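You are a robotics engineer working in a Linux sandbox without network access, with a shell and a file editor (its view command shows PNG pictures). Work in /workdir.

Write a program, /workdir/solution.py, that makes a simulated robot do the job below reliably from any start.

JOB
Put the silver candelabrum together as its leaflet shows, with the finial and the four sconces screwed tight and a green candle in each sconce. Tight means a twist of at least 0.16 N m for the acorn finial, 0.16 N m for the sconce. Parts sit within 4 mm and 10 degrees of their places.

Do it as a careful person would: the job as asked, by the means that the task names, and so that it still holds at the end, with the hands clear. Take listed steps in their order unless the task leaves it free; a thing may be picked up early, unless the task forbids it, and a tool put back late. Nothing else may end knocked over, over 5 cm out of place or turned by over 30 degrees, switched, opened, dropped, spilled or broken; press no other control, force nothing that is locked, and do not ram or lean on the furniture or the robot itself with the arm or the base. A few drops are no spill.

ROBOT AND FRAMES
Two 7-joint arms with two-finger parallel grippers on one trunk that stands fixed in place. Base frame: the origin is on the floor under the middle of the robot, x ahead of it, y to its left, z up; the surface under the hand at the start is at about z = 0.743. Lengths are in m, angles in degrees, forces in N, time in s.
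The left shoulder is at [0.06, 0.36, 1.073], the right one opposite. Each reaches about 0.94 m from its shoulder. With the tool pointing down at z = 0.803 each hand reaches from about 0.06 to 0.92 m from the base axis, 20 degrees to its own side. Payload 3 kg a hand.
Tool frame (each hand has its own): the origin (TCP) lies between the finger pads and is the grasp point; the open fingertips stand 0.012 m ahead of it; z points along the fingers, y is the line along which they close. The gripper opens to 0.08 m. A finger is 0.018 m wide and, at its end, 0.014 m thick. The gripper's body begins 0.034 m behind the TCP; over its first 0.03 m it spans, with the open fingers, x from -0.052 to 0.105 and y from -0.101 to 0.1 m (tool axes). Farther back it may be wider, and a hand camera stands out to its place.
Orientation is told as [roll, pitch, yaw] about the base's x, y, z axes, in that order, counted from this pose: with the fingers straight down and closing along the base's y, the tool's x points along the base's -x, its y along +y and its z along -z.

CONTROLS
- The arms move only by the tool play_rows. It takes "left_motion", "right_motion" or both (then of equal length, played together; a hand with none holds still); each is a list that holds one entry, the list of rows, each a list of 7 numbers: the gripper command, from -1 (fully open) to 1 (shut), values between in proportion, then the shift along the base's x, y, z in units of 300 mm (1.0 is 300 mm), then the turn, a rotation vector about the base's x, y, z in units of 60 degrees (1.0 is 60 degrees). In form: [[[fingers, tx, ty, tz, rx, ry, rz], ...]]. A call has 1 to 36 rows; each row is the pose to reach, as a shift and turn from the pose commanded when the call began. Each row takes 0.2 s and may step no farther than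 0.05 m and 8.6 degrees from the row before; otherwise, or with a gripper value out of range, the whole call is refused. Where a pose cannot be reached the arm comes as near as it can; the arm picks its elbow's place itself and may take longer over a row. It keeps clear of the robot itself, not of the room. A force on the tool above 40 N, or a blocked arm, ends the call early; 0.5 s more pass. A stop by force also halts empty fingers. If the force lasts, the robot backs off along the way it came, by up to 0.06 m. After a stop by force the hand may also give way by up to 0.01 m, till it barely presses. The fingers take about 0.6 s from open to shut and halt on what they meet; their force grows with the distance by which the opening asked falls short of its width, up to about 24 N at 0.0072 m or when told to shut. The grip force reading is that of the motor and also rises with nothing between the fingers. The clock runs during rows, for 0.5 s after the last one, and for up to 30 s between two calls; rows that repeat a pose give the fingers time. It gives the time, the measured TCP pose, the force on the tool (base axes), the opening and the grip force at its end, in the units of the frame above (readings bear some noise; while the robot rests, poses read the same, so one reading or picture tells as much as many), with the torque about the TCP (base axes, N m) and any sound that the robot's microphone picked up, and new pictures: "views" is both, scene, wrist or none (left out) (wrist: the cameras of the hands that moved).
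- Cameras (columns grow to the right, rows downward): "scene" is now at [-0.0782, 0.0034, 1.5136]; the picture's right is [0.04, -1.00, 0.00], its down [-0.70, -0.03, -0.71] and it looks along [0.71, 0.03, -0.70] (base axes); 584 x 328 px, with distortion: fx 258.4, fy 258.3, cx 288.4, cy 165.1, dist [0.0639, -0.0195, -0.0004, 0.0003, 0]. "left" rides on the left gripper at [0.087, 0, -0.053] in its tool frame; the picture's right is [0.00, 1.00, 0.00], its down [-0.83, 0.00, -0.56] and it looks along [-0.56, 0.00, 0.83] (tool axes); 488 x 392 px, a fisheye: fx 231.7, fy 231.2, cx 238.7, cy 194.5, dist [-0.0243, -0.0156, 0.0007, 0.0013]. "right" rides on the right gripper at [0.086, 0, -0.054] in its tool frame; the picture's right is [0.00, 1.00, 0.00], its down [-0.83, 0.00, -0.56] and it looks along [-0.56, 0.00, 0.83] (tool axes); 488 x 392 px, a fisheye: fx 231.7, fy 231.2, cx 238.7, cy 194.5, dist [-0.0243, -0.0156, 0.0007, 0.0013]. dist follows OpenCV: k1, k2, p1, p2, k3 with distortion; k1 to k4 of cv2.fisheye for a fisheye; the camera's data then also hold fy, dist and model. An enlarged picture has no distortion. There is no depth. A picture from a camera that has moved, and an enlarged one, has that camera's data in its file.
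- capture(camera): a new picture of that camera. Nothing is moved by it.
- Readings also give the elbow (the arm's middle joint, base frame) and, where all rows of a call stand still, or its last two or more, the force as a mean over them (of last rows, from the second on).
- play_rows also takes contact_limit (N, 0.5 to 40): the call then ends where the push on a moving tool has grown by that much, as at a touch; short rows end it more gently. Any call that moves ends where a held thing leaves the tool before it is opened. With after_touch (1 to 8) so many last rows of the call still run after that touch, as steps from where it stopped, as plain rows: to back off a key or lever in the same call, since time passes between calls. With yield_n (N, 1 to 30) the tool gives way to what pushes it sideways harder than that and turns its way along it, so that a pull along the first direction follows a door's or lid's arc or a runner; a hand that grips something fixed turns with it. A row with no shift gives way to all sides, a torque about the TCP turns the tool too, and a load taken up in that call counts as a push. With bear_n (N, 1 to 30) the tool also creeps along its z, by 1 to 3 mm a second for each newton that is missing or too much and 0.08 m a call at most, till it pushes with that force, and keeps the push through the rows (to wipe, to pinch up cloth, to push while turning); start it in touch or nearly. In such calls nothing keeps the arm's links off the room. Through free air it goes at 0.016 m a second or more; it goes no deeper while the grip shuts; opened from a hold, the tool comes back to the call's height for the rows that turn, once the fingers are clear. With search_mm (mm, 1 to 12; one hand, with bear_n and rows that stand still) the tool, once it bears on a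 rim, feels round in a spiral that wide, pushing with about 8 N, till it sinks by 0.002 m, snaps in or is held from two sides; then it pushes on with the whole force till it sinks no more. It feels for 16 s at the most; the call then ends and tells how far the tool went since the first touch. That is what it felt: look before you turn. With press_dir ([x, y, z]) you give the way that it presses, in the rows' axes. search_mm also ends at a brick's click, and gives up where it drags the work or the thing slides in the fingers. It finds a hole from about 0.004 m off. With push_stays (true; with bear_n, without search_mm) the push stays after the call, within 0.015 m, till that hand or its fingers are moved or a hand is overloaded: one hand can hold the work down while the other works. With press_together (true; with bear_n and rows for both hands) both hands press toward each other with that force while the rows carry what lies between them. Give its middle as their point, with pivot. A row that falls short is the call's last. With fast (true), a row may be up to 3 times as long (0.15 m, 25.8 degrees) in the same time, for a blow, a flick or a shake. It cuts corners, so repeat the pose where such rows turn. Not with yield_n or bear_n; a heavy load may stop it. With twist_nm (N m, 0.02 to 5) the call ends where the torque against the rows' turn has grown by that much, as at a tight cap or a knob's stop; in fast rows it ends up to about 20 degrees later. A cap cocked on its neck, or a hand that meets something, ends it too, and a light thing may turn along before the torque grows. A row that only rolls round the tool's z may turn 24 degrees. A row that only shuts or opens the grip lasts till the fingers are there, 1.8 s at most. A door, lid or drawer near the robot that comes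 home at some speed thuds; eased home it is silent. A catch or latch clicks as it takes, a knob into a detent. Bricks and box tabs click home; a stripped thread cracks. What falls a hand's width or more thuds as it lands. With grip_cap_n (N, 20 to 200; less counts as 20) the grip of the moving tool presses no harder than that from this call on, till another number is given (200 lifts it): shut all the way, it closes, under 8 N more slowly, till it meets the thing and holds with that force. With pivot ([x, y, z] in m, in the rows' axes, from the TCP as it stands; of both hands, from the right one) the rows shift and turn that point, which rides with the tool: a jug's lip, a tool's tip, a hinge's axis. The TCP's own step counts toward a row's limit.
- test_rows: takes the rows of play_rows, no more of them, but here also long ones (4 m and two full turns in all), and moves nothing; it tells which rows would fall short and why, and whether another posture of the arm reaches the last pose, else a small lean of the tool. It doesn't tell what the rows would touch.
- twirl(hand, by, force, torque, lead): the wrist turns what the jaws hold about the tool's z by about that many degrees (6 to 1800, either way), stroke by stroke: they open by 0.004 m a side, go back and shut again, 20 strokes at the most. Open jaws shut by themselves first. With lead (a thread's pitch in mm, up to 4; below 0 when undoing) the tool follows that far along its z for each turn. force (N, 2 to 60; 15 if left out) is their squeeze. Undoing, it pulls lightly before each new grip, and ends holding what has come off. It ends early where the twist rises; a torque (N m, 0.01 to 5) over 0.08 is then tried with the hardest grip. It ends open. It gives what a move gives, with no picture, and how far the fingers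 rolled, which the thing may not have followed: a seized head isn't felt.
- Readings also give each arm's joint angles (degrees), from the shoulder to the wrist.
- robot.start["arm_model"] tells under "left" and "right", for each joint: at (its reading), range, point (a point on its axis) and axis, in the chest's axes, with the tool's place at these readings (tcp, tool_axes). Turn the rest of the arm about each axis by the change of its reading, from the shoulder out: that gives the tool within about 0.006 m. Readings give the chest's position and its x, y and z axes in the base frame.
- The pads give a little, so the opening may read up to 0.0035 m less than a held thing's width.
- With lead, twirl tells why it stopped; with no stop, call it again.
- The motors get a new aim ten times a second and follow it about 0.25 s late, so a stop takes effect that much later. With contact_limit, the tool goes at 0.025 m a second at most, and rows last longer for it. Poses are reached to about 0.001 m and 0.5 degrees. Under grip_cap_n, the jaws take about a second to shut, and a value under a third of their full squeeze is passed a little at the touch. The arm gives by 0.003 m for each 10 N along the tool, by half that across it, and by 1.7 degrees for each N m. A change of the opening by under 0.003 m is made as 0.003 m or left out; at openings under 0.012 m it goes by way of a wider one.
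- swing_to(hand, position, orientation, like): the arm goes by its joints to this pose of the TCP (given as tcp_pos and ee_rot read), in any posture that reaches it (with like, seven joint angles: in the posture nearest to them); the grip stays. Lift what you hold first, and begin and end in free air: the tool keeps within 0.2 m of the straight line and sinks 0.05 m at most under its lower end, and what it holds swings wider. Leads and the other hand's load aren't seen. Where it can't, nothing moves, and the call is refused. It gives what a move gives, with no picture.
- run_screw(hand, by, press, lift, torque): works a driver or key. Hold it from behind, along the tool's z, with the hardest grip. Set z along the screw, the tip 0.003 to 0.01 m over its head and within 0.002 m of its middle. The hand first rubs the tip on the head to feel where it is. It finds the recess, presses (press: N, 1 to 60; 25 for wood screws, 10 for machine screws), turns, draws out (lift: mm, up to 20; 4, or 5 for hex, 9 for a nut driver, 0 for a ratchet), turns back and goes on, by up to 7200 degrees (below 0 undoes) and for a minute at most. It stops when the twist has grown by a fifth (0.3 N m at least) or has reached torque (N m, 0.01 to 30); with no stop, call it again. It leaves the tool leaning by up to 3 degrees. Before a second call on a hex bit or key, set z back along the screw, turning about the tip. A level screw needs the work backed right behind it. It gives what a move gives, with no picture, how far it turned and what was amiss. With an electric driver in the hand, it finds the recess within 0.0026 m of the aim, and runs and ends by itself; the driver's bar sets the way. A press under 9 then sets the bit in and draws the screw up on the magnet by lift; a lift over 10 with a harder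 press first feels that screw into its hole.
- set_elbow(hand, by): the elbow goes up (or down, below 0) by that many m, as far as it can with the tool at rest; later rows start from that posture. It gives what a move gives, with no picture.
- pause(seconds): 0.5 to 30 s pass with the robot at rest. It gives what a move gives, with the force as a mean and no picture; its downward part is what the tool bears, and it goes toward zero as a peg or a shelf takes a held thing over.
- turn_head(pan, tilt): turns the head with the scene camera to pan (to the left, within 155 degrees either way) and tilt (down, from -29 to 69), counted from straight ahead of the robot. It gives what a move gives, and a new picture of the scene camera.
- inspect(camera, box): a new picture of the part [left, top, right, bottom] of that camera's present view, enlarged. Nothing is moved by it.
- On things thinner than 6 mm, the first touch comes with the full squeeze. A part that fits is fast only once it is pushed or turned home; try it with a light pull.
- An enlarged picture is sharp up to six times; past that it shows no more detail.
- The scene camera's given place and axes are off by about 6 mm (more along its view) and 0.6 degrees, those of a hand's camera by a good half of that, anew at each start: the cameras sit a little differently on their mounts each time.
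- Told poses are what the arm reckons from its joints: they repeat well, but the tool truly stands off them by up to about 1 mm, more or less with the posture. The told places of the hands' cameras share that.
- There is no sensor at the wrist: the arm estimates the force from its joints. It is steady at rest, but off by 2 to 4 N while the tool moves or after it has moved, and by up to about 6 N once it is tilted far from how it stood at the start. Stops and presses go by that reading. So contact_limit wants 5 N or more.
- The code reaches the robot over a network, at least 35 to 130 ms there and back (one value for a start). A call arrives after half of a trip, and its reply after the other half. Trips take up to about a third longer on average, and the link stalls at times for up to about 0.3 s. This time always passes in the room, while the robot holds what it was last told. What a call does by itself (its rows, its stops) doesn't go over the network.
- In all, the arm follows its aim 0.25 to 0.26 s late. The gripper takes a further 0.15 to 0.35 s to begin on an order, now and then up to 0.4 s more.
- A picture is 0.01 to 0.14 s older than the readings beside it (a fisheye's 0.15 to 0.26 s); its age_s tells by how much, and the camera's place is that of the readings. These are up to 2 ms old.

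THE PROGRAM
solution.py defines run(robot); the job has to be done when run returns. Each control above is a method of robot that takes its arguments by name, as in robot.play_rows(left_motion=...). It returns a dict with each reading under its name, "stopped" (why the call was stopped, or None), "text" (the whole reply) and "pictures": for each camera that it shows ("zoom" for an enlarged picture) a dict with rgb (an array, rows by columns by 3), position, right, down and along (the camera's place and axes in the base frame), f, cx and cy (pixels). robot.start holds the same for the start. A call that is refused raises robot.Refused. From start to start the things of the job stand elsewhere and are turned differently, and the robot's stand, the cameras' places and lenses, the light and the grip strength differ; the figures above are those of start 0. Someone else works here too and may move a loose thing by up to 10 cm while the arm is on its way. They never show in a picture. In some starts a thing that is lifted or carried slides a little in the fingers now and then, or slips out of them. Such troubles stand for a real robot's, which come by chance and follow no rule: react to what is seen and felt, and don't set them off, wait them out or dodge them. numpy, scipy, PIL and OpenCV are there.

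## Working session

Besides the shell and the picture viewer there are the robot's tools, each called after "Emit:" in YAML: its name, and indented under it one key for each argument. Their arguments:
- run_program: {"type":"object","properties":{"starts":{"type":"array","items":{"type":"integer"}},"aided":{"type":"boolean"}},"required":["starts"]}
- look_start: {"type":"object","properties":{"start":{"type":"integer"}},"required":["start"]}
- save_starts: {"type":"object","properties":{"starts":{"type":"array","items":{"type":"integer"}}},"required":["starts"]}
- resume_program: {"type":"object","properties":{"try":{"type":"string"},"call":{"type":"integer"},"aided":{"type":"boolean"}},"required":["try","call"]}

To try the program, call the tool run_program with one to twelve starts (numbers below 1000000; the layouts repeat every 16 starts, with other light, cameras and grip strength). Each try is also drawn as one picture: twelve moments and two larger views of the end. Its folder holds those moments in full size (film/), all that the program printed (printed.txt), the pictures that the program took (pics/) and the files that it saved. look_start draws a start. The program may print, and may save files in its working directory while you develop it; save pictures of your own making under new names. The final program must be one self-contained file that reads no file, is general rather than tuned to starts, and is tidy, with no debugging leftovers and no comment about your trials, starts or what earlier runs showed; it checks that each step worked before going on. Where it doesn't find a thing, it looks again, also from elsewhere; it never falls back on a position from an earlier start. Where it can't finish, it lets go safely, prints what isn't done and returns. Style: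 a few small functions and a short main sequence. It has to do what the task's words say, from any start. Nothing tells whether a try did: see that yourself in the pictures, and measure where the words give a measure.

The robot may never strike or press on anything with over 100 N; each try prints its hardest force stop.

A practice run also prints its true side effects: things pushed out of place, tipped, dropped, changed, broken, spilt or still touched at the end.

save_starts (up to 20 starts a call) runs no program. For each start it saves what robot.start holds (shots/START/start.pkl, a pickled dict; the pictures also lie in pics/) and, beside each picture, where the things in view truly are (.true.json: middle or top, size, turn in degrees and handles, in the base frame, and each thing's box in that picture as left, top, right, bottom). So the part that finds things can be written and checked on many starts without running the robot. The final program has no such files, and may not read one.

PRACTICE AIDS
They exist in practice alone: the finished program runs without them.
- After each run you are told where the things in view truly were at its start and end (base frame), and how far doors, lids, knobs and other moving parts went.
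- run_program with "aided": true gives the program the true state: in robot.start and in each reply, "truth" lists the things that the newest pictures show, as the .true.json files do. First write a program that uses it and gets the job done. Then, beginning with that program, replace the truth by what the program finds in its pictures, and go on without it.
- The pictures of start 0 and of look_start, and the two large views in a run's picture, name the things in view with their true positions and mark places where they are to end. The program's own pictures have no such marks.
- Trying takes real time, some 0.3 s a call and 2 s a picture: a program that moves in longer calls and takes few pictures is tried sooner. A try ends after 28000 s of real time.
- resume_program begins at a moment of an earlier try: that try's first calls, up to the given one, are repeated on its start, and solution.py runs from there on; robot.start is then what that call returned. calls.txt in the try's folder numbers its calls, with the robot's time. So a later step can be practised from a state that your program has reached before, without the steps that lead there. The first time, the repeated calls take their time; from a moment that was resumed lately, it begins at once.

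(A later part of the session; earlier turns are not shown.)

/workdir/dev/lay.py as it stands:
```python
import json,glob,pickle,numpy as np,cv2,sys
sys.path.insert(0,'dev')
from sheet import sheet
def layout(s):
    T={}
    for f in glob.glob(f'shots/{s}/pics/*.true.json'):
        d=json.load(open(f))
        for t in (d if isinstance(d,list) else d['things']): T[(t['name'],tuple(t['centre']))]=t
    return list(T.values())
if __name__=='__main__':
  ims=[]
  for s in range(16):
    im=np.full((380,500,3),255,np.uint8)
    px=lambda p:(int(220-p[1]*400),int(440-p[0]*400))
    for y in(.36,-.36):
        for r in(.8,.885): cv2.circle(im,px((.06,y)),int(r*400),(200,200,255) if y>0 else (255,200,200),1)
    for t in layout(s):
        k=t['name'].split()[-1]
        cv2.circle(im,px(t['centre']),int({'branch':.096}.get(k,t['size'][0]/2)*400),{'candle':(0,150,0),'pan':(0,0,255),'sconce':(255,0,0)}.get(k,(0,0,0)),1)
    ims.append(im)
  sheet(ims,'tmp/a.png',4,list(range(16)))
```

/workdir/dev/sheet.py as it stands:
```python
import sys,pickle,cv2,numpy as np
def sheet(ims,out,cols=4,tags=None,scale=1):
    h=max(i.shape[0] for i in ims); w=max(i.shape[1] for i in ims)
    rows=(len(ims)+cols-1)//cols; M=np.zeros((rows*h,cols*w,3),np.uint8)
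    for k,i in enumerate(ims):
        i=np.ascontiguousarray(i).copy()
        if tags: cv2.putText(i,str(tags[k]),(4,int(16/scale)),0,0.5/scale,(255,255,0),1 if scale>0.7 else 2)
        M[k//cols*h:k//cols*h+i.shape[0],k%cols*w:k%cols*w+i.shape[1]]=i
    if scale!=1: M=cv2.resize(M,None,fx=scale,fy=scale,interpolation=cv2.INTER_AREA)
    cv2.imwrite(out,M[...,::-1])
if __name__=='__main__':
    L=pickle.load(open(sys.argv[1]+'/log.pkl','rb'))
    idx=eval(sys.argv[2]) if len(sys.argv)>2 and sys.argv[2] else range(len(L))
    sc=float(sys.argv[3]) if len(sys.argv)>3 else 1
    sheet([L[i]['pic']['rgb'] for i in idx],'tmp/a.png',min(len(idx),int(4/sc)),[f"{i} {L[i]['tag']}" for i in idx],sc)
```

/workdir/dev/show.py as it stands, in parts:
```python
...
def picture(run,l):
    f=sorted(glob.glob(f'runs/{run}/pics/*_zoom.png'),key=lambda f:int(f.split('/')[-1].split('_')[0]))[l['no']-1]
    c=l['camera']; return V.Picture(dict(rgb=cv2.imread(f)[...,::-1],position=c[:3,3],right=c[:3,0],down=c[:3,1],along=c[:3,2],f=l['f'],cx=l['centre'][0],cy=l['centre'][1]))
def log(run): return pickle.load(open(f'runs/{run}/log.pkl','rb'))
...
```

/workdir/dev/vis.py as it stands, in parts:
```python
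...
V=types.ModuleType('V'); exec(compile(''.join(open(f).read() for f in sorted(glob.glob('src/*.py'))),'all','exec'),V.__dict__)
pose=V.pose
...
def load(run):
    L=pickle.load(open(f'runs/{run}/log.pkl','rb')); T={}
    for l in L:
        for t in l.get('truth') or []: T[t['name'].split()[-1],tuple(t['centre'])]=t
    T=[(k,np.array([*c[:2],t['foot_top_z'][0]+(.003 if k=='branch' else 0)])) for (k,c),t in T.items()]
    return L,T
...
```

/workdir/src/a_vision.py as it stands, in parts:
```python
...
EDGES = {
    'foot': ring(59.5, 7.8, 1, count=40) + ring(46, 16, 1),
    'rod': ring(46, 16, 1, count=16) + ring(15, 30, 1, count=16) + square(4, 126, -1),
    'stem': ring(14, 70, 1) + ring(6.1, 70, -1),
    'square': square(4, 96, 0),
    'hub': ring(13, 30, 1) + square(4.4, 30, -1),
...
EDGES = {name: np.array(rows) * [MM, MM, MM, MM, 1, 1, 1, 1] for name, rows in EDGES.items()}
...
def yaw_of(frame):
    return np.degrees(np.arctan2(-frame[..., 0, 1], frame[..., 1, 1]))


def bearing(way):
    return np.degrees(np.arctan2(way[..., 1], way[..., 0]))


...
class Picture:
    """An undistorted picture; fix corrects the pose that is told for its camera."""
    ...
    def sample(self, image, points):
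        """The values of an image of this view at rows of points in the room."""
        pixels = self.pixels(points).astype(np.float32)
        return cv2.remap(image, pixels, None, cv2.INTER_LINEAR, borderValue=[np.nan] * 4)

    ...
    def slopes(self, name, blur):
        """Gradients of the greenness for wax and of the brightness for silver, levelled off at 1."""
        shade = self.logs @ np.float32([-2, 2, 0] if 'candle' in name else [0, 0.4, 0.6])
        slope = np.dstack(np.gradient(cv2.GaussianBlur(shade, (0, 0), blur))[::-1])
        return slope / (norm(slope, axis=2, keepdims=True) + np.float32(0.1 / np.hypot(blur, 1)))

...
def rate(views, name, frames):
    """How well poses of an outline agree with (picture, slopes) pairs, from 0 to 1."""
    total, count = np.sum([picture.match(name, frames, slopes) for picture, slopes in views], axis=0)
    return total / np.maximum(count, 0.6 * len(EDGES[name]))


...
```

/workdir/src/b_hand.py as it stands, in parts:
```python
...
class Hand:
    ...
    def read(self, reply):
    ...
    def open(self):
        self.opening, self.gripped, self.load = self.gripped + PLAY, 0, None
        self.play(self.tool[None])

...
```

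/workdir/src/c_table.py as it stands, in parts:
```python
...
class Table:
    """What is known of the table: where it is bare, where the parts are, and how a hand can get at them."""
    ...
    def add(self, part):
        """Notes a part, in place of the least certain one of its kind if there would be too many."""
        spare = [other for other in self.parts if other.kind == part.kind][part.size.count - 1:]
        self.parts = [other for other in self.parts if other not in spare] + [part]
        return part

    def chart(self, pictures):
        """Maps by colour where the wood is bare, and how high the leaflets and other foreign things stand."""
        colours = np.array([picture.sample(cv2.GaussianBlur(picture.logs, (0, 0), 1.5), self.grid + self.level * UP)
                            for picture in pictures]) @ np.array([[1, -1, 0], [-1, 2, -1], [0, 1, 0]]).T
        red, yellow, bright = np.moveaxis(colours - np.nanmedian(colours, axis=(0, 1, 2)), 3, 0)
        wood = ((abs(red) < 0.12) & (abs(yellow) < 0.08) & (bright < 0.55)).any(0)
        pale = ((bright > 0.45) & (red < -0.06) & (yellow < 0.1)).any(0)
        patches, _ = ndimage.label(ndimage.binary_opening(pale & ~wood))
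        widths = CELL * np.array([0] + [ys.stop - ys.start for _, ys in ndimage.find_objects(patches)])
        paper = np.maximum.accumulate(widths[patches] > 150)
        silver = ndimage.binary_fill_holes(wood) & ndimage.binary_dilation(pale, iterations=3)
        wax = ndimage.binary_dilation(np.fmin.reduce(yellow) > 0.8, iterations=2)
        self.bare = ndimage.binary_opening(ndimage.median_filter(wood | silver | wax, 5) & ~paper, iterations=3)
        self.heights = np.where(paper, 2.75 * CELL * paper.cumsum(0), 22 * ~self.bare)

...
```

Emit:
save_starts:
  starts: [339,340,341,342,343,344,345,346,347,348,349,350,351,352,353,354,355,356,357,358]

```text
shots/339: start.pkl, pics/000_scene.true.json, pics/000_right.true.json, pics/000_left.true.json
shots/340: start.pkl, pics/000_scene.true.json, pics/000_right.true.json, pics/000_left.true.json
shots/341: start.pkl, pics/000_scene.true.json, pics/000_right.true.json, pics/000_left.true.json
shots/342: start.pkl, pics/000_scene.true.json, pics/000_right.true.json, pics/000_left.true.json
shots/343: start.pkl, pics/000_scene.true.json, pics/000_right.true.json, pics/000_left.true.json
shots/344: start.pkl, pics/000_scene.true.json, pics/000_right.true.json, pics/000_left.true.json
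shots/345: start.pkl, pics/000_scene.true.json, pics/000_right.true.json, pics/000_left.true.json
shots/346: start.pkl, pics/000_scene.true.json, pics/000_right.true.json, pics/000_left.true.json
shots/347: start.pkl, pics/000_scene.true.json, pics/000_right.true.json, pics/000_left.true.json
shots/348: start.pkl, pics/000_scene.true.json, pics/000_right.true.json, pics/000_left.true.json
shots/349: start.pkl, pics/000_scene.true.json, pics/000_right.true.json, pics/000_left.true.json
shots/350: start.pkl, pics/000_scene.true.json, pics/000_right.true.json, pics/000_left.true.json
shots/351: start.pkl, pics/000_scene.true.json, pics/000_right.true.json, pics/000_left.true.json
shots/352: start.pkl, pics/000_scene.true.json, pics/000_right.true.json, pics/000_left.true.json
shots/353: start.pkl, pics/000_scene.true.json, pics/000_right.true.json, pics/000_left.true.json
shots/354: start.pkl, pics/000_scene.true.json, pics/000_right.true.json, pics/000_left.true.json
shots/355: start.pkl, pics/000_scene.true.json, pics/000_right.true.json, pics/000_left.true.json
shots/356: start.pkl, pics/000_scene.true.json, pics/000_right.true.json, pics/000_left.true.json
shots/357: start.pkl, pics/000_scene.true.json, pics/000_right.true.json, pics/000_left.true.json
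shots/358: start.pkl, pics/000_scene.true.json, pics/000_right.true.json, pics/000_left.true.json
```

Emit:
save_starts:
  starts: [359,360,361,362,363,364,365,366,367,368,369,370,371,372,373,374,375,376,377,378]

```text
shots/359: start.pkl, pics/000_scene.true.json, pics/000_right.true.json, pics/000_left.true.json
shots/360: start.pkl, pics/000_scene.true.json, pics/000_right.true.json, pics/000_left.true.json
shots/361: start.pkl, pics/000_scene.true.json, pics/000_right.true.json, pics/000_left.true.json
shots/362: start.pkl, pics/000_scene.true.json, pics/000_right.true.json, pics/000_left.true.json
shots/363: start.pkl, pics/000_scene.true.json, pics/000_right.true.json, pics/000_left.true.json
shots/364: start.pkl, pics/000_scene.true.json, pics/000_right.true.json, pics/000_left.true.json
shots/365: start.pkl, pics/000_scene.true.json, pics/000_right.true.json, pics/000_left.true.json
shots/366: start.pkl, pics/000_scene.true.json, pics/000_right.true.json, pics/000_left.true.json
shots/367: start.pkl, pics/000_scene.true.json, pics/000_right.true.json, pics/000_left.true.json
shots/368: start.pkl, pics/000_scene.true.json, pics/000_right.true.json, pics/000_left.true.json
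shots/369: start.pkl, pics/000_scene.true.json, pics/000_right.true.json, pics/000_left.true.json
shots/370: start.pkl, pics/000_scene.true.json, pics/000_right.true.json, pics/000_left.true.json
shots/371: start.pkl, pics/000_scene.true.json, pics/000_right.true.json, pics/000_left.true.json
shots/372: start.pkl, pics/000_scene.true.json, pics/000_right.true.json, pics/000_left.true.json
shots/373: start.pkl, pics/000_scene.true.json, pics/000_right.true.json, pics/000_left.true.json
shots/374: start.pkl, pics/000_scene.true.json, pics/000_right.true.json, pics/000_left.true.json
shots/375: start.pkl, pics/000_scene.true.json, pics/000_right.true.json, pics/000_left.true.json
shots/376: start.pkl, pics/000_scene.true.json, pics/000_right.true.json, pics/000_left.true.json
shots/377: start.pkl, pics/000_scene.true.json, pics/000_right.true.json, pics/000_left.true.json
shots/378: start.pkl, pics/000_scene.true.json, pics/000_right.true.json, pics/000_left.true.json
```

Emit:
save_starts:
  starts: [379,380,381,382,383,384,385,386,387,388,389,390,391,392,393,394,395,396,397,398]

```text
shots/379: start.pkl, pics/000_scene.true.json, pics/000_right.true.json, pics/000_left.true.json
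shots/380: start.pkl, pics/000_scene.true.json, pics/000_right.true.json, pics/000_left.true.json
shots/381: start.pkl, pics/000_scene.true.json, pics/000_right.true.json, pics/000_left.true.json
shots/382: start.pkl, pics/000_scene.true.json, pics/000_right.true.json, pics/000_left.true.json
shots/383: start.pkl, pics/000_scene.true.json, pics/000_right.true.json, pics/000_left.true.json
shots/384: start.pkl, pics/000_scene.true.json, pics/000_right.true.json, pics/000_left.true.json
shots/385: start.pkl, pics/000_scene.true.json, pics/000_right.true.json, pics/000_left.true.json
shots/386: start.pkl, pics/000_scene.true.json, pics/000_right.true.json, pics/000_left.true.json
shots/387: start.pkl, pics/000_scene.true.json, pics/000_right.true.json, pics/000_left.true.json
shots/388: start.pkl, pics/000_scene.true.json, pics/000_right.true.json, pics/000_left.true.json
shots/389: start.pkl, pics/000_scene.true.json, pics/000_right.true.json, pics/000_left.true.json
shots/390: start.pkl, pics/000_scene.true.json, pics/000_right.true.json, pics/000_left.true.json
shots/391: start.pkl, pics/000_scene.true.json, pics/000_right.true.json, pics/000_left.true.json
shots/392: start.pkl, pics/000_scene.true.json, pics/000_right.true.json, pics/000_left.true.json
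shots/393: start.pkl, pics/000_scene.true.json, pics/000_right.true.json, pics/000_left.true.json
shots/394: start.pkl, pics/000_scene.true.json, pics/000_right.true.json, pics/000_left.true.json
shots/395: start.pkl, pics/000_scene.true.json, pics/000_right.true.json, pics/000_left.true.json
shots/396: start.pkl, pics/000_scene.true.json, pics/000_right.true.json, pics/000_left.true.json
shots/397: start.pkl, pics/000_scene.true.json, pics/000_right.true.json, pics/000_left.true.json
shots/398: start.pkl, pics/000_scene.true.json, pics/000_right.true.json, pics/000_left.true.json
```

```bash
cd /workdir; cat > dev/pans.py <<'EOF'
import pickle,glob,json,numpy as np,os
R=[]
for d in glob.glob('shots/*'):
    s=pickle.load(open(d+'/start.pkl','rb')); n=int(d.split('/')[1]); f=[]
    for j in glob.glob(d+'/pics/*.true.json'):
        T=json.load(open(j)); T=T if isinstance(T,list) else T.get('things',T)
        f+=[t for t in T if 'foot' in t['name']]
    c=f[0]['centre'] if f else [np.nan]*3
    R.append((n%16,round(float(np.degrees(np.arctan2(c[1],c[0])))) if f else 999,n,s['head pan, tilt'][0],np.hypot(*c[:2]),c[2]))
for l in range(16):
    print(l,' '.join(f"{n}:b{b}/p{p:.0f}/r{r*1e3:.0f}" for k,b,n,p,r,z in sorted(R) if k==l))
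print(np.nanmin([r[-1] for r in R]),np.nanmax([r[-1] for r in R]))
EOF
python3 dev/pans.py
```

```text
0 0:b11/p2/r724 304:b11/p11/r724 320:b11/p1/r724 336:b11/p4/r724 352:b11/p2/r724 368:b11/p12/r724 384:b11/p3/r724
1 1:b10/p3/r712 305:b10/p2/r712 321:b10/p6/r712 337:b10/p23/r712 353:b10/p0/r712 369:b10/p11/r712 385:b10/p2/r712
2 2:b7/p1/r765 306:b7/p-1/r765 322:b7/p6/r765 338:b7/p20/r765 354:b7/p4/r765 370:b7/p2/r765 386:b7/p9/r765
3 3:b2/p-5/r764 307:b2/p0/r764 323:b2/p-1/r764 339:b2/p2/r764 355:b2/p-1/r764 371:b2/p-2/r764 387:b2/p1/r764
4 4:b0/p-3/r729 308:b0/p4/r729 340:b0/p-6/r729 356:b0/p3/r729 372:b0/p-0/r729 388:b0/p-5/r729 324:b45/p35/r728
5 5:b8/p5/r788 309:b8/p8/r788 325:b8/p2/r788 357:b8/p0/r788 213:b53/p41/r788 341:b53/p36/r788 373:b53/p37/r788 389:b53/p42/r788
6 6:b-43/p-40/r735 326:b-43/p-36/r735 390:b-43/p-37/r735 310:b2/p-1/r735 342:b2/p-3/r735 374:b2/p-1/r735 358:b47/p38/r735
7 7:b2/p-2/r774 311:b2/p4/r774 327:b2/p1/r774 343:b2/p1/r774 359:b2/p1/r774 375:b2/p2/r774 391:b2/p-4/r774
8 8:b2/p-3/r796 312:b2/p-2/r796 328:b2/p5/r796 344:b2/p-3/r796 360:b2/p-1/r796 376:b2/p-1/r796 392:b10/p-1/r811
9 9:b1/p3/r712 313:b1/p-6/r712 329:b1/p-6/r712 345:b1/p1/r712 361:b1/p-8/r712 377:b1/p-3/r712 393:b1/p-3/r712
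10 10:b1/p6/r727 314:b1/p0/r727 330:b1/p2/r727 346:b1/p-2/r727 362:b1/p-6/r727 378:b1/p-2/r727 394:b1/p-1/r727
11 11:b-1/p-7/r776 315:b-1/p2/r776 331:b-1/p-2/r776 347:b-1/p-3/r776 363:b-1/p0/r776 379:b-1/p9/r776 395:b-1/p-6/r776
12 12:b2/p1/r710 300:b2/p-0/r710 316:b2/p-1/r710 332:b2/p3/r710 348:b2/p5/r710 364:b2/p-5/r710 380:b2/p-4/r710 396:b2/p-1/r710
13 13:b2/p-3/r703 301:b2/p2/r703 317:b2/p-2/r703 333:b2/p3/r703 349:b2/p0/r703 365:b2/p3/r703 381:b2/p0/r703 397:b2/p-0/r703
14 14:b1/p-1/r712 302:b1/p-2/r712 318:b1/p-10/r712 334:b1/p1/r712 350:b1/p-9/r712 366:b1/p-6/r712 382:b1/p-1/r712 398:b1/p-5/r712
15 15:b13/p12/r781 303:b13/p9/r781 319:b13/p5/r781 335:b13/p9/r781 351:b13/p9/r781 367:b13/p4/r781 383:b13/p5/r781
0.8 0.82
```

```bash
cd /workdir && cat dev/charts.py dev/show.py dev/fake.py; ls runs | grep -E "start(4|5|6|212|214)$"
```

```text
from show import *
ims=[];tags=[]
for a in sys.argv[1:]:
    run,I=a.split(':'); C=[l for l in log(run) if l['name']=='chart']
    for i in eval('['+I+']'):
        c=C[i]; T=V.Table(V.yaw_of(c['axes'])); P=[picture(run,p) for p in c['pics']]
        T.level=c['level']; T.chart(P)
        S=np.array([p.sample(p.logs,T.grid+c['level']*V.UP) for p in P]); d=np.array([np.linalg.norm((T.grid-p.camera[:3,3])[...,:2],axis=-1) for p in P])+9*np.isnan(S[...,0])
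        im=np.nan_to_num(np.exp(np.take_along_axis(S,d.argmin(0)[None,...,None],0)[0])-8).astype(np.uint8)
        im[T.bare^V.ndimage.binary_erosion(T.bare)]=(255,0,255); im[(T.heights>22)^V.ndimage.binary_erosion(T.heights>22)]=(0,255,255)
        ims.append(cv2.resize(im[::-1,::-1],None,fx=1.8,fy=1.8)); tags.append(f'{run} {i}')
sheet(ims,'tmp/a.png',2,tags,1)
from vis import *
def picture(run,l):
    f=sorted(glob.glob(f'runs/{run}/pics/*_zoom.png'),key=lambda f:int(f.split('/')[-1].split('_')[0]))[l['no']-1]
    c=l['camera']; return V.Picture(dict(rgb=cv2.imread(f)[...,::-1],position=c[:3,3],right=c[:3,0],down=c[:3,1],along=c[:3,2],f=l['f'],cx=l['centre'][0],cy=l['centre'][1]))
def log(run): return pickle.load(open(f'runs/{run}/log.pkl','rb'))
if __name__=='__main__':
    ims=[];tags=[]
    for a in sys.argv[1:]:
        run,nos=a.split(':'); L=log(run)
        for n in eval('['+nos+']'):
            c=[l for l in L if l.get('no')==n]
            if c: l=c[-1]; ims.append(draw(picture(run,l),l['name'],l['frame'])); tags.append(f"{n} {l['name']} {l['score']:.2f}")
            else: ims.append(rgb(picture(run,dict(L[0],no=n)))); tags.append(n)
    sheet(ims,'tmp/a.png',min(4,len(ims)),tags,.8)
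from vis import *
from lay import layout
from numpy.linalg import norm,inv
import os
class Rob:
    class Refused(Exception): pass
    def pause(s,**k): return None
def play(s,tools,**o):
    T=np.vstack([s.tool[None],tools]); d=norm(np.diff(T[:,:3,3],axis=0),axis=1).max(); a=norm(V.turn_of(T[1:]@inv(T[:-1])),axis=1).max()
    assert len(tools)<=36
    if not o.get('fast'): assert d<.0499 and a<8.55,(d,a)
    s.tool=tools[-1].copy(); s.tcp=s.tool[:3,3]; s.width=max(s.opening,s.gripped)
    r=norm(s.wrists(tools)-s.shoulder,axis=1)
    if r.max()>.72 or r.min()<.23: print(f'[{s.side} reach {r.min():.3f} {r.max():.3f} {s.tcp.round(2)}]',end=' ')
    return ''
V.Hand.play=play; V.Hand.look=lambda *a:None; V.Hand.unwind=lambda s:None
rd=V.Hand.read; V.Hand.read=lambda s,r:r and rd(s,r)
V.fit=lambda p,n,g,*a:(g.copy(),1)
def tighten(s,h,p): h.open()
V.Job.tighten=tighten
ap=V.Job.approach
def approach(s,part,*a):
    h,t=ap(s,part,*a)
    print(f"{h.side[0].upper()}:{part.kind[:2]}",end=' ')
    return h,t
V.Job.approach=approach
for n in eval(sys.argv[1]):
    r=Rob(); r.start=pickle.load(open(f'shots/{n}/start.pkl','rb'))
    def survey(s):
        s.overview()
        if s.table.parts: return
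        s.left.calibrated=s.right.calibrated=True; tb=s.table
        run=[d for d in sorted(glob.glob('runs/03*_*')) if int(d.split('start')[1])%16==n][-1]
        c=[l for l in pickle.load(open(run+'/log.pkl','rb')) if l['name']=='chart'][0]; tb=s.table=V.Table(V.yaw_of(c['axes'])); tb.bare,tb.heights=c['bare'],c['heights']
        for t in layout(n):
            k=t['name'].split()[-1]; tb.parts.append(V.Part(k,pose([*t['centre'][:2],.74+.005*(k=='candle')],[0,0,t['yaw']])))
    V.Job.survey=survey; t=time.time(); print('\n==',n); V.run(r); print(round(time.time()-t))
010_start6
012_start5
012_start6
014_start6
016_start4
016_start5
016_start6
017_start4
018_start4
019_start6
025_start4
025_start5
025_start6
026_start6
028_start4
028_start5
028_start6
034_start5
035_start212
035_start214
```

```bash
cd /workdir && cat dev/lay.py; cat > dev/charts2.py <<'EOF'
from show import *
ims=[];tags=[]
for a in sys.argv[1:]:
    run,I=a.split(':'); C=[l for l in log(run) if l['name']=='chart']
    for i in eval('['+I+']'):
        c=C[i]; T=V.Table(V.yaw_of(c['axes'])); P=[picture(run,p) for p in c['pics']]
        T.level=c['level']; T.chart(P)
        S=np.array([p.sample(p.logs,T.grid+c['level']*V.UP) for p in P]); d=np.array([np.linalg.norm((T.grid-p.camera[:3,3])[...,:2],axis=-1) for p in P])+9*np.isnan(S[...,0])
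        im=np.nan_to_num(np.exp(np.take_along_axis(S,d.argmin(0)[None,...,None],0)[0])-8).astype(np.uint8)
        im[T.bare^V.ndimage.binary_erosion(T.bare)]=(255,0,255); im[(T.heights>22)^V.ndimage.binary_erosion(T.heights>22)]=(0,255,255)
        r=np.linalg.norm(T.grid[...,:2]-[.297,.212],axis=-1)
        for q in (.4,.55,.7): im[abs(r-q)<.0015]=(255,255,0)
        ims.append(cv2.resize(im[::-1,::-1],None,fx=1.8,fy=1.8)); tags.append(f'{run} {i} {V.yaw_of(c["axes"]):.0f}')
sheet(ims,'tmp/a.png',2,tags,1)
EOF
python3 dev/charts2.py 035_start212:0 034_start5:0 035_start214:0 035_start223:0
```

```text
import json,glob,pickle,numpy as np,cv2,sys
sys.path.insert(0,'dev')
from sheet import sheet
def layout(s):
    T={}
    for f in glob.glob(f'shots/{s}/pics/*.true.json'):
        d=json.load(open(f))
        for t in (d if isinstance(d,list) else d['things']): T[(t['name'],tuple(t['centre']))]=t
    return list(T.values())
if __name__=='__main__':
  ims=[]
  for s in range(16):
    im=np.full((380,500,3),255,np.uint8)
    px=lambda p:(int(220-p[1]*400),int(440-p[0]*400))
    for y in(.36,-.36):
        for r in(.8,.885): cv2.circle(im,px((.06,y)),int(r*400),(200,200,255) if y>0 else (255,200,200),1)
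    for t in layout(s):
        k=t['name'].split()[-1]
        cv2.circle(im,px(t['centre']),int({'branch':.096}.get(k,t['size'][0]/2)*400),{'candle':(0,150,0),'pan':(0,0,255),'sconce':(255,0,0)}.get(k,(0,0,0)),1)
    ims.append(im)
  sheet(ims,'tmp/a.png',4,list(range(16)))
```

View /workdir/tmp/a.png

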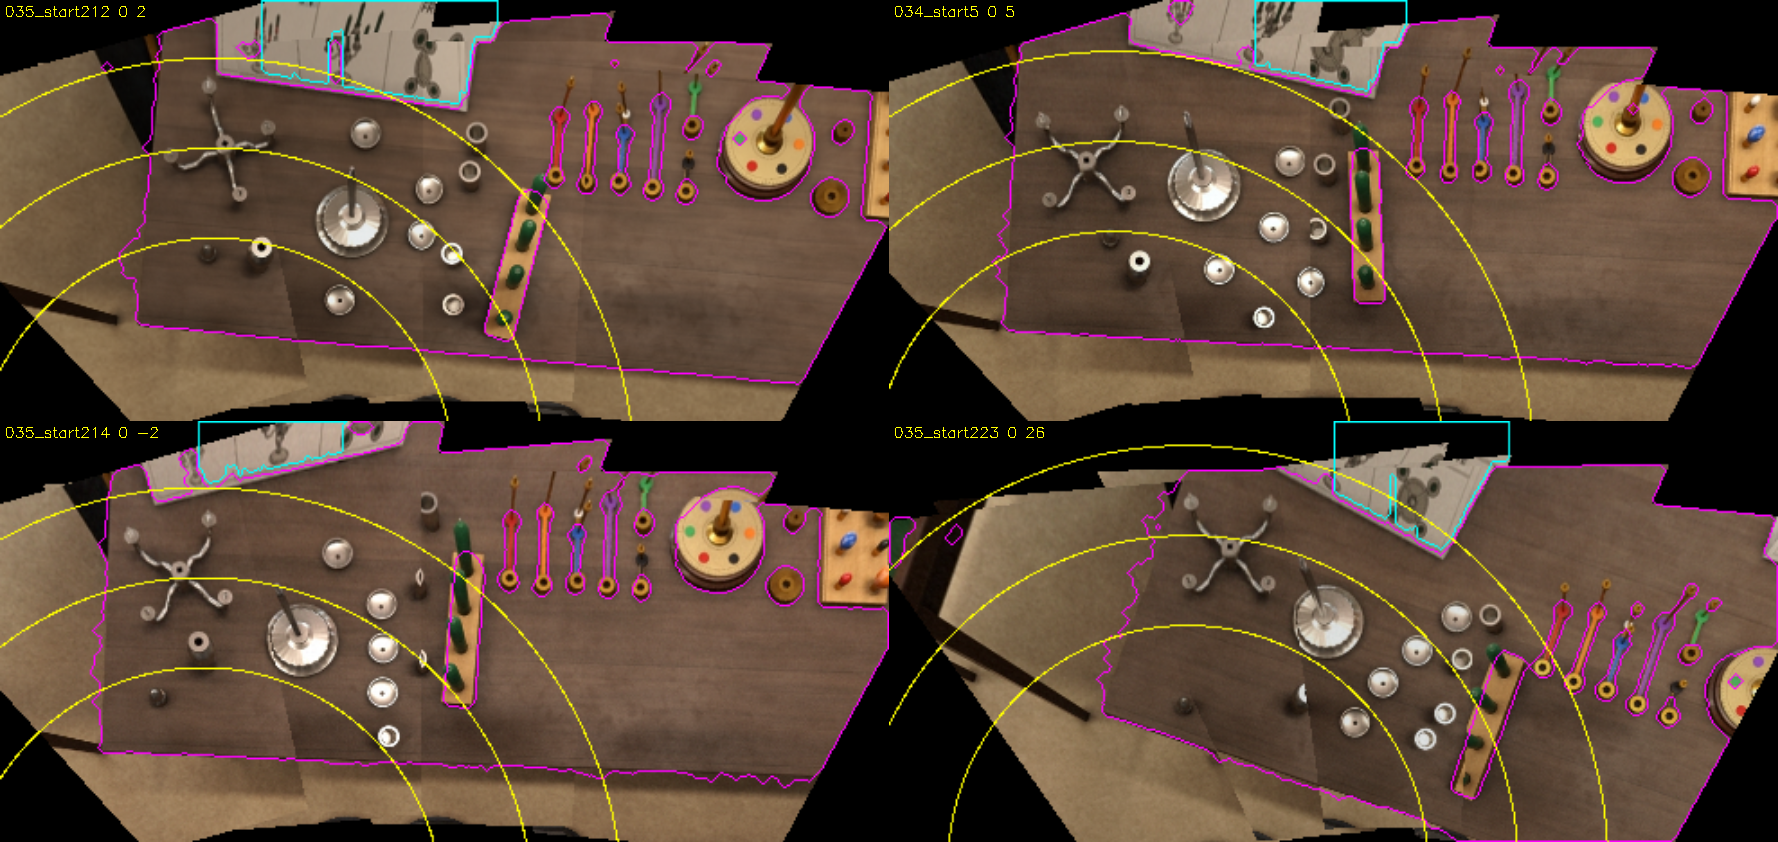

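```bash
cd /workdir && grep -n -B2 "STOP" runs/035_start223/trace.txt | cut -c1-260 | head -30; grep STOP runs/035_start213/trace.txt | cut -c1-250; cat dev/vis.py | head -30; cat > dev/t9.py <<'EOF'
from vis import *
ims=[];tags=[]
for n in (0,6,213,337,10,324):
    s=pickle.load(open(f'shots/{n}/start.pkl','rb')); ims.append(s['pictures']['scene']['rgb']); tags.append(n)
sheet(ims,'tmp/a.png',3,tags,1)
EOF
python3 dev/t9.py
```

```text
26-[86 199s] PICK right pan [0.71  0.051 0.746] y13 t0
27-[92 210s] SPOT [0.563 0.189 0.733]
28:[94 214s]   STOP play_rows ng left the tool; the commanded pose is now the measured one [0.7, 1.3, -0.8] [2.3, 0.8, 0.4]
--
40-[130 294s] MISHAP the stem is not seen where it is expected
41-[139 307s]   SHORT right [0.585 0.243 1.1  ] [-13.4 -16.   -0.5] [-0.3  0.1 -0.1] [43.3, 53.9, 16.6, 33.2, -14.0, 91.1, 18.6]
42:[141 311s]   STOP play_rows stopped in row 6 (left hand): the force on the tool passed its limit at 44 N (the readings are from after the stop) (hand on the other arm); the commanded pose is now the measured one [0.9, 0.6, -1.6] [1.2, 1.1, -0.4]
--
56-[175 395s] MISHAP the stem is not seen where it is expected
57-[185 414s]   SHORT right [0.585 0.227 1.1  ] [-7.  -6.7  0.3] [0.3 0.  0.1] [42.1, 52.4, 16.9, 35.9, -14.4, 90.0, 15.4]
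58:[187 417s]   STOP play_rows stopped in row 6 (right hand): the force on the tool passed its limit at 62 N (the readings are from after the stop) (hand on the other arm); the commanded pose is now the measured one [1.0, 0.4, -0.8] [0.9, 1.8, -1.0]
--
60-[187 417s] MISHAP the right hand was stopped on its way
61-[197 435s]   SHORT right [0.585 0.238 1.1  ] [-11.3 -13.7  -0.1] [0.  0.4 0.2] [43.1, 54.9, 17.4, 31.4, -15.0, 92.5, 17.7]
62:[199 437s]   STOP play_rows stopped in row 6 (left hand): the force on the tool passed its limit at 48 N (the readings are from after the stop) (hand on the other arm); the commanded pose is now the measured one [1.1, 0.6, -0.9] [-0.9, 0.8, -0.1]
--
64-[199 437s] MISHAP the right hand was stopped on its way
65-[208 451s]   SHORT right [0.585 0.226 1.1  ] [-6.1 -6.9 -0.2] [-0.   0.1 -0.2] [42.6, 51.9, 14.7, 36.6, -12.3, 89.6, 14.5]
66:[210 452s]   STOP play_rows stopped in row 5 (left hand): the force on the tool passed its limit at 49 N (the readings are from after the stop) (hand on the other arm); the commanded pose is now the measured one [1.4, -0.7, 0.2] [1.0, -0.1, -1.4]
67-[210 452s]   SHORT right [0.462 0.389 1.1  ] [  53.5 -104.     0.4] [-1.8  2.   5.1] [49.2, 55.7, 16.3, 30.4, -12.5, 89.5, 14.7]
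68-[210 452s] MISHAP the right hand was stopped on its way
69:[219 468s]   STOP play_rows stopped in row 6 (left hand): the force on the tool passed its limit at 64 N (the readings are from after the stop) (hand on the other arm); the commanded pose is now the measured one [1.9, 0.8, -2.9] [2.8, -1.1, -0.5]
--
83-[243 533s] MISHAP there is no way to grip the stem
84-[251 544s]   SHORT right [0.585 0.218 1.1  ] [-1.8 -2.5 -0.1] [-0.1 -0.   0. ] [41.4, 51.9, 16.7, 36.9, -13.7, 89.5, 13.2]
85:[253 546s]   STOP play_rows stopped in row 5 (right hand): the force on the tool passed its limit at 40 N (the readings are from after the stop) (hand on the other arm); the commanded pose is now the measured one [1.8, -0.9, -0.4] [1.2, -1.4, -1.5]
--
87-[253 546s] MISHAP the right hand was stopped on its way
88-[260 557s]   SHORT right [0.585 0.222 1.1  ] [-4.6 -4.7  0.2] [ 0.1 -0.  -0. ] [42.7, 51.7, 14.1, 36.8, -11.8, 89.4, 13.7]
89:[262 559s]   STOP play_rows stopped in row 6 (left hand): the force on the tool passed its limit at 46 N (the readings are from after the stop) (hand on the other arm); the commanded pose is now the measured one [0.3, 1.6, -1.4] [1.8, 0.1, 0.7]
[211 277s]   STOP play_rows r the other arm); the commanded pose is now the measured one [0.3, 0.1, 1.3] [2.0, 0.7, -0.5]
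import sys,pickle,time,glob,types; sys.path[:0]=['dev']
import numpy as np, cv2
from sheet import sheet
np.set_printoptions(suppress=True,linewidth=160)
V=types.ModuleType('V'); exec(compile(''.join(open(f).read() for f in sorted(glob.glob('src/*.py'))),'all','exec'),V.__dict__)
pose=V.pose
def rgb(pic): return np.ascontiguousarray((np.exp(pic.logs)-7.5).astype(np.uint8))
def draw(pic,kind,frame,im=None,col=(0,255,255)):
    im=rgb(pic) if im is None else im
    got=[]; old=cv2.remap
    def spy(a,at,*r,**k): got.append(at); return old(a,at,*r,**k)
    cv2.remap=spy
    try: pic.match(kind,frame[None],np.zeros((*im.shape[:2],2),np.float32))
    finally: cv2.remap=old
    for u,v in got[0][0]:
        if abs(u)+abs(v)<1e4: cv2.circle(im,(int(u*16),int(v*16)),14,col,-1,cv2.LINE_AA,4)
    return im
def load(run):
    L=pickle.load(open(f'runs/{run}/log.pkl','rb')); T={}
    for l in L:
        for t in l.get('truth') or []: T[t['name'].split()[-1],tuple(t['centre'])]=t
    T=[(k,np.array([*c[:2],t['foot_top_z'][0]+(.003 if k=='branch' else 0)])) for (k,c),t in T.items()]
    return L,T
def aimed(pic,T,kind,h=0.):
    def off(p):
        s=V.carry(V.inv(pic.camera),p[None]+[0,0,h])[0]; return np.hypot(*(pic.centre+pic.f*s[:2]/s[2]-244))
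    return min([p for k,p in T if k==kind],key=off)
def calib(L,T):
    P=[V.Picture(l['pic']) for l in L if l['tag']=='cal']; p=aimed(P[0],T,'pan')
    F=[V.fit([q],'pan',pose(p+[.004,-.004,.005]),[18,18,18,0,0,0]) for q in P]
```

View /workdir/tmp/a.png

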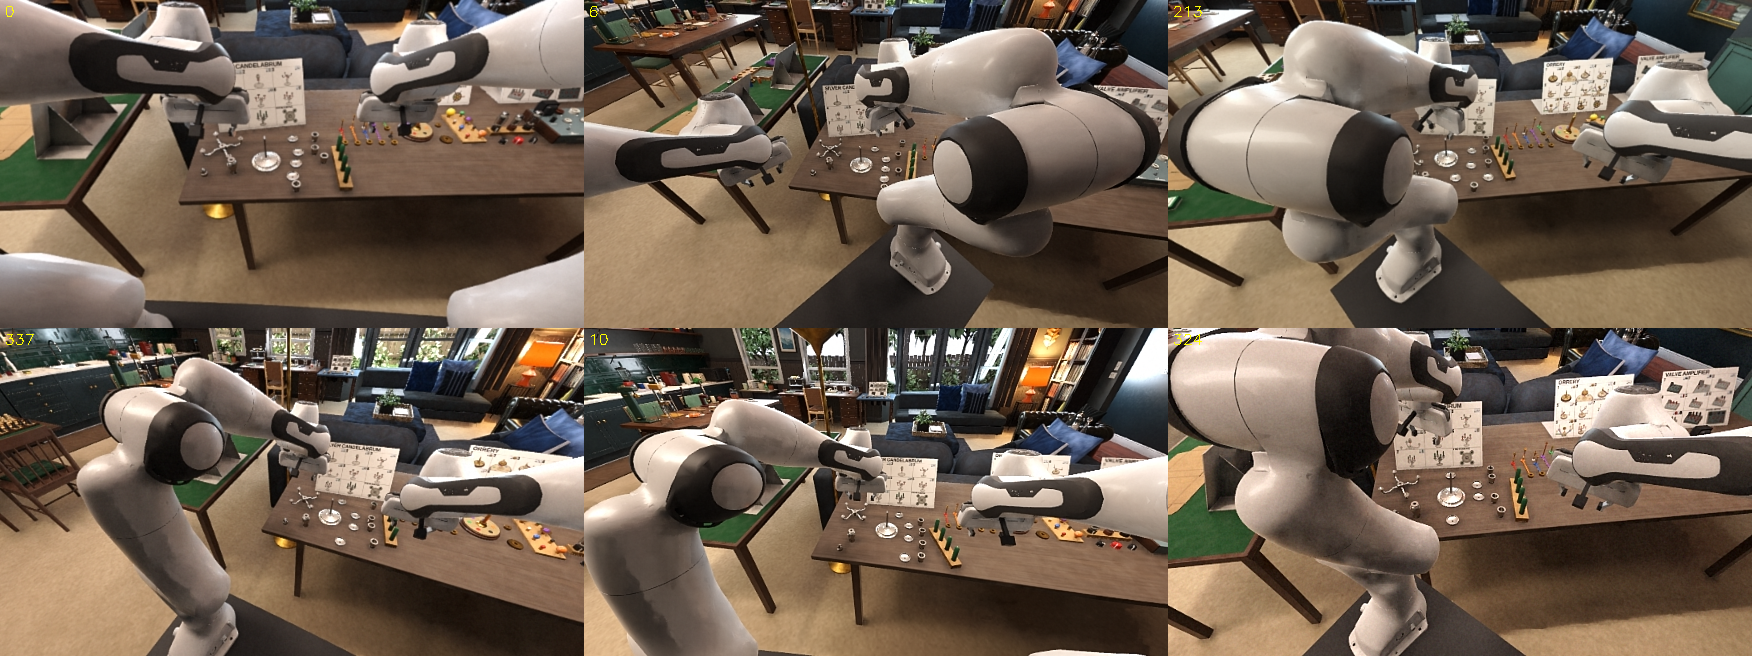

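```bash
cd /workdir && cat > dev/t9.py <<'EOF'
from vis import *
from itertools import product
MM=V.MM
for sign,span in ((-1,(-600,200)),(0,(-600,200)),(-1,(-400,400)),(-1,(-800,400))):
  V.EDGES['table']=np.array([(0,y,0,0,np.pi,0,V.FIXED,sign) for y in range(*span,10)])*[MM,MM,MM,MM,1,1,1,1]
  R=[]
  for d in glob.glob('shots/*'):
    s=pickle.load(open(d+'/start.pkl','rb')); n=int(d.split('/')[1]); p=V.Picture(s['pictures']['scene']); pan=s['head pan, tilt'][0]
    yaws,ds=np.mgrid[pan-35:pan+35,.4:.65:.003].reshape(2,-1)
    F=pose(turn=np.outer(yaws,V.UP))@pose(np.column_stack([ds,0*ds,0*ds+.74]))
    sc=V.rate([(p,p.slopes('table',1.5))],'table',F); b=sc.argmax(); sec=sc[abs(yaws-yaws[b])>8].max()
    R.append((n%16,round(yaws[b]),n,round(ds[b]*100),round(sc[b]*100),round(sec*100),round(float(V.bearing(np.add(s['left_tcp_pos'],s['right_tcp_pos'])))),round(pan)))
  print(sign,span,'min ratio',sorted(round(r[4]/r[5],2) for r in R)[:12])
  if sign==-1 and span[0]==-600:
    for l in range(16): print(l,' '.join(f"{y}/{d}({a},{b})h{h}" for k,y,n,d,a,b,h,pan in sorted(R) if k==l))
EOF
python3 dev/t9.py
```

```text
-1 (-600, 200) min ratio [1.0, 1.0, 1.04, 1.11, 1.21, 1.27, 1.4, 1.42, 1.42, 1.44, 1.45, 1.46]
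0 3/51(40,23)h-2 3/51(40,24)h2 3/51(44,25)h0 4/51(53,25)h-1 4/50(51,23)h-1 4/50(52,19)h3 4/51(56,21)h0
1 1/48(32,21)h4 2/50(49,21)h-3 2/50(40,24)h-3 3/50(42,29)h3 3/49(47,23)h0 3/49(49,23)h2 3/50(46,24)h2
2 -3/51(40,23)h2 -2/52(52,22)h-10 -2/54(48,24)h-5 -2/52(40,24)h1 -2/52(37,20)h-1 -1/51(55,21)h-4 0/52(57,24)h-5
3 -7/49(64,22)h-10 -7/51(38,17)h-3 -6/49(57,21)h-4 -6/49(45,22)h-5 -6/49(60,21)h-2 -6/51(61,20)h-10 -4/51(53,20)h-8
4 -5/50(42,24)h-8 -5/51(42,22)h-6 -4/49(43,27)h-8 -4/50(56,24)h-7 -4/50(52,22)h-11 -4/49(51,25)h-8 41/51(48,21)h33
5 0/49(38,26)h-1 1/50(62,25)h-1 2/51(45,25)h-4 2/51(57,24)h2 39/40(28,27)h28 46/52(28,22)h33 46/51(25,25)h25 46/49(35,21)h25
6 -21/49(35,29)h-34 -11/44(18,18)h-29 -11/45(21,19)h-30 -6/52(48,19)h-1 -5/53(58,21)h-7 -5/52(57,23)h-9 41/51(35,24)h34
7 -4/49(49,21)h-8 -4/49(40,22)h-10 -4/49(44,20)h-6 -4/50(59,20)h-2 -4/49(52,23)h-5 -3/50(51,23)h-10 -3/50(61,20)h-9
8 -4/51(39,27)h-7 -4/50(43,25)h-9 -4/50(54,24)h-4 -4/51(46,24)h-4 -3/50(49,23)h-8 -3/51(61,21)h-10 -3/52(60,25)h1
9 -8/51(53,20)h-1 -8/50(51,20)h-4 -8/51(57,21)h-6 -8/48(59,21)h-7 -7/51(55,22)h-10 -7/49(57,23)h-6 -7/49(62,20)h-16
10 -6/50(38,23)h-8 -5/48(40,19)h-9 -5/49(55,24)h-7 -4/49(37,26)h-10 -4/49(47,18)h-10 -3/49(53,24)h-8 -3/48(54,19)h-7
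11 -7/51(60,22)h-14 -7/49(37,25)h-9 -6/50(43,21)h-12 -6/51(64,23)h-17 -6/51(46,23)h-11 -6/50(50,22)h-7 -5/52(53,17)h-10
12 -4/50(45,21)h-8 -3/49(51,20)h0 -3/51(54,22)h-2 -3/50(46,21)h-5 -3/51(48,25)h-11 -3/49(55,24)h-6 -2/51(51,27)h-7 -2/50(40,25)h-7
13 -5/48(49,23)h-13 -5/50(46,19)h-6 -5/50(35,25)h-7 -4/50(43,23)h-14 -4/49(44,22)h-11 -4/49(48,22)h-12 -4/47(47,21)h-11 -4/49(37,26)h-8
14 -5/52(50,22)h-14 -5/49(48,26)h-5 -4/52(43,24)h-9 -4/50(43,25)h-6 -4/50(47,23)h-10 -4/49(61,23)h-11 -4/51(45,21)h-4 -3/51(50,19)h-12
15 5/52(61,22)h4 5/50(48,26)h7 6/49(39,23)h0 6/48(59,25)h7 6/50(58,22)h2 6/50(47,24)h2 6/50(64,25)h2
0 (-600, 200) min ratio [1.15, 1.39, 1.4, 1.74, 1.79, 1.82, 1.83, 1.84, 1.84, 1.88, 1.89, 1.89]
-1 (-400, 400) min ratio [1.0, 1.04, 1.14, 1.15, 1.19, 1.65, 1.68, 1.76, 1.78, 2.08, 2.26, 2.36]
-1 (-800, 400) min ratio [1.0, 1.08, 1.17, 1.22, 1.41, 1.55, 1.61, 1.67, 1.71, 1.73, 1.86, 1.91]
```

```bash
cd /workdir && cat > dev/t9.py <<'EOF'
from vis import *
from itertools import product
MM=V.MM
TRUE=[3.5,2.5,-2,-6,-4,1.5,-5,-4,-4,-8,-4.5,-6,-3,-4.5,-4,6]
def flat(shot):
    K=np.array([[shot['f'],0,shot['cx']],[0,shot['fy'],shot['cy']],[0,0,1]]); K2=np.array([[300,0,244],[0,300,244],[0,0,1.]])
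    im=cv2.fisheye.undistortImage(shot['rgb'],K,np.array(shot['dist']),Knew=K2,new_size=(488,488)); return V.Picture(dict(shot,rgb=im,f=300,cx=244,cy=244))
for sign,span,blur,wrist in ((0,(-600,200),1.5,0),(0,(-800,350),1.5,0),(0,(-800,350),1,0),(0,(-1000,350),1.5,0),(0,(-400,400),1.5,0),(0,(-600,350),1.5,1),(-1,(-600,350),2,1)):
  V.EDGES['table']=np.array([(0,y,0,0,np.pi,0,V.FIXED,sign) for y in range(*span,10)])*[MM,MM,MM,MM,1,1,1,1]
  R=[]
  for d in glob.glob('shots/*'):
    s=pickle.load(open(d+'/start.pkl','rb')); n=int(d.split('/')[1]); pan=s['head pan, tilt'][0]
    if abs(pan)<10 and n%3: continue
    P=[V.Picture(s['pictures']['scene'])]+[flat(s['pictures'][h]) for h in('left','right') if wrist]
    yaws,ds=np.mgrid[pan-35:pan+35,.4:.65:.003].reshape(2,-1); true=TRUE[n%16]+45*np.sign(pan)*(abs(pan)>30)
    F=pose(turn=np.outer(yaws,V.UP))@pose(np.column_stack([ds,0*ds,0*ds+.74]))
    sc=V.rate([(p,p.slopes('table',blur)) for p in P],'table',F); good=abs(yaws-true)<5
    R.append((round(float(sc[good].max()/sc[abs(yaws-true)>8].max()),2),n,round(true),round(yaws[sc.argmax()]-true)))
  print(sign,span,blur,wrist,sorted(R)[:7],max(abs(r[3]) for r in R))
EOF
python3 dev/t9.py
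```

```text
0 (-600, 200) 1.5 0 [(0.87, 6, -50, -15), (1.38, 390, -50, 1), (1.39, 326, -50, 1), (1.74, 341, 46, 1), (1.78, 342, -5, 1), (1.79, 387, -6, 2), (1.81, 358, 40, 1)] 15
0 (-800, 350) 1.5 0 [(0.99, 6, -50, -13), (1.64, 341, 46, 1), (1.72, 213, 46, -1), (1.83, 326, -50, 1), (1.84, 390, -50, 1), (1.88, 358, 40, 1), (1.9, 324, 41, 0)] 13
0 (-800, 350) 1 0 [(1.06, 6, -50, 0), (1.85, 341, 46, 1), (1.91, 213, 46, 0), (2.1, 326, -50, 1), (2.1, 358, 40, 1), (2.1, 390, -50, 1), (2.11, 324, 41, 0)] 2
0 (-1000, 350) 1.5 0 [(1.18, 6, -50, 0), (1.85, 358, 40, 1), (1.87, 324, 41, 0), (1.87, 341, 46, 1), (1.96, 213, 46, 0), (1.98, 390, -50, 1), (2.05, 337, 2, 0)] 2
0 (-400, 400) 1.5 0 [(0.98, 6, -50, -14), (1.25, 390, -50, 1), (1.28, 358, 40, 1), (1.29, 326, -50, 1), (1.3, 213, 46, -1), (1.33, 324, 41, 1), (1.38, 341, 46, 0)] 14
0 (-600, 350) 1.5 1 [(1.24, 6, -50, 0), (1.5, 326, -50, 1), (1.53, 389, 46, 2), (1.56, 342, -5, 1), (1.61, 390, -50, 1), (1.64, 348, -3, 0), (1.65, 341, 46, 1)] 2
-1 (-600, 350) 2 1 [(0.8, 6, -50, -25), (1.02, 390, -50, -6), (1.04, 358, 40, -6), (1.05, 326, -50, -5), (1.11, 354, -2, 0), (1.21, 304, 4, -1), (1.21, 333, -4, -1)] 25
```

```bash
cd /workdir && python3 - <<'EOF'
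s=open('dev/t9.py').read()
import re
s=re.sub(r"for sign,span,blur,wrist in .*:","for sign,span,blur,wrist in ((0,(-1100,350),1,0),(0,(-1300,350),1,0),(0,(-1100,350),.7,0),(0,(-1100,350),1,1),(0,(-1100,350),1,2),(0,(-600,350),1,2)):",s)
s=s.replace("if wrist]","if wrist]\n    if wrist==2: P=P[1:]")
open('dev/t9.py','w').write(s)
EOF
python3 dev/t9.py
```

```text
0 (-1100, 350) 1 0 [(1.29, 6, -50, 1), (2.07, 324, 41, 0), (2.07, 341, 46, 1), (2.11, 358, 40, 1), (2.2, 213, 46, 0), (2.23, 304, 4, 1), (2.24, 333, -4, 0)] 2
0 (-1300, 350) 1 0 [(1.33, 6, -50, 1), (1.92, 3, -6, 0), (1.96, 333, -4, 0), (2.0, 393, -8, 1), (2.06, 326, -50, 1), (2.07, 318, -4, 1), (2.1, 324, 41, 0)] 2
0 (-1100, 350) 0.7 0 [(1.3, 6, -50, 1), (2.16, 341, 46, 1), (2.2, 324, 41, 0), (2.25, 358, 40, 1), (2.29, 3, -6, 0), (2.3, 326, -50, 1), (2.35, 213, 46, 0)] 2
0 (-1100, 350) 1 1 [(1.47, 6, -50, 0), (1.73, 389, 46, 0), (1.77, 337, 2, 0), (1.84, 341, 46, 1), (1.88, 318, -4, 1), (2.0, 9, -8, 0), (2.01, 373, 46, 0)] 2
0 (-1100, 350) 1 2 [(1.12, 375, -4, 1), (1.12, 384, 4, 1), (1.26, 303, 6, 1), (1.38, 300, -3, 2), (1.38, 348, -3, 1), (1.41, 381, -4, 1), (1.44, 326, -50, 2)] 2
0 (-600, 350) 1 2 [(1.38, 348, -3, 1), (1.43, 381, -4, 1), (1.51, 213, 46, 0), (1.55, 330, -4, 1), (1.61, 389, 46, -1), (1.67, 373, 46, 0), (1.69, 326, -50, 2)] 2
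```

```bash
cd /workdir && cat > dev/t10.py <<'EOF'
from show import *
from lay import layout
TRUE=[3.5,2.5,-2,-6,-4,1.5,-50,-4,-4,-8,-4.5,-6,-3,-4.5,-4,6]
for n in range(16):
    L=layout(n); P=np.array([t['centre'] for t in L])@pose(turn=[0,0,TRUE[n]])[:3,:3]
    print(n,len(L),P.min(0)[:2].round(2),P.max(0)[:2].round(2),[p[:2].round(2) for p,t in zip(P,L) if 'foot' in t['name'] or 'branch' in t['name']])
EOF
python3 dev/t10.py; sed -i 's/bright > 0.45) & (red < -0.06)/bright > 0.1) \& (red < -0.06)/' src/c_table.py; python3 dev/charts.py 035_start212:0 034_start5:0 035_start214:0 035_start208:0 035_start209:0 035_start210:0 035_start211:0 035_start217:0; python3 -c "
import cv2; a=cv2.imread('tmp/a.png'); cv2.imwrite('tmp/a.png',cv2.resize(a,None,fx=.75,fy=.75,interpolation=cv2.INTER_AREA))"
```

```text
0 16 [ 0.56 -0.22] [0.87 0.33] [array([0.72, 0.09]), array([0.8 , 0.28])]
1 16 [ 0.56 -0.21] [0.86 0.3 ] [array([0.71, 0.09]), array([0.79, 0.25])]
2 16 [ 0.58 -0.17] [0.93 0.32] [array([0.76, 0.12]), array([0.8 , 0.31])]
3 16 [ 0.57 -0.18] [0.89 0.34] [array([0.76, 0.1 ]), array([0.82, 0.29])]
4 16 [ 0.59 -0.24] [0.87 0.28] [array([0.73, 0.05]), array([0.81, 0.27])]
5 16 [ 0.57 -0.2 ] [0.9  0.28] [array([0.78, 0.09]), array([0.79, 0.28])]
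6 16 [ 0.58 -0.18] [0.93 0.33] [array([0.73, 0.09]), array([0.81, 0.3 ])]
7 16 [ 0.56 -0.19] [0.87 0.31] [array([0.77, 0.08]), array([0.81, 0.31])]
8 16 [ 0.6  -0.21] [0.86 0.3 ] [array([0.79, 0.09]), array([0.81, 0.3 ])]
9 16 [ 0.57 -0.23] [0.85 0.32] [array([0.7 , 0.12]), array([0.78, 0.32])]
10 16 [ 0.56 -0.24] [0.86 0.28] [array([0.72, 0.07]), array([0.83, 0.28])]
11 16 [ 0.56 -0.21] [0.9  0.25] [array([0.77, 0.07]), array([0.81, 0.25])]
12 16 [ 0.57 -0.2 ] [0.9  0.24] [array([0.71, 0.06]), array([0.82, 0.24])]
13 16 [ 0.55 -0.24] [0.84 0.26] [array([0.7 , 0.08]), array([0.79, 0.25])]
14 16 [ 0.59 -0.27] [0.9  0.28] [array([0.71, 0.06]), array([0.85, 0.23])]
15 16 [ 0.57 -0.21] [0.86 0.28] [array([0.78, 0.1 ]), array([0.82, 0.28])]
```

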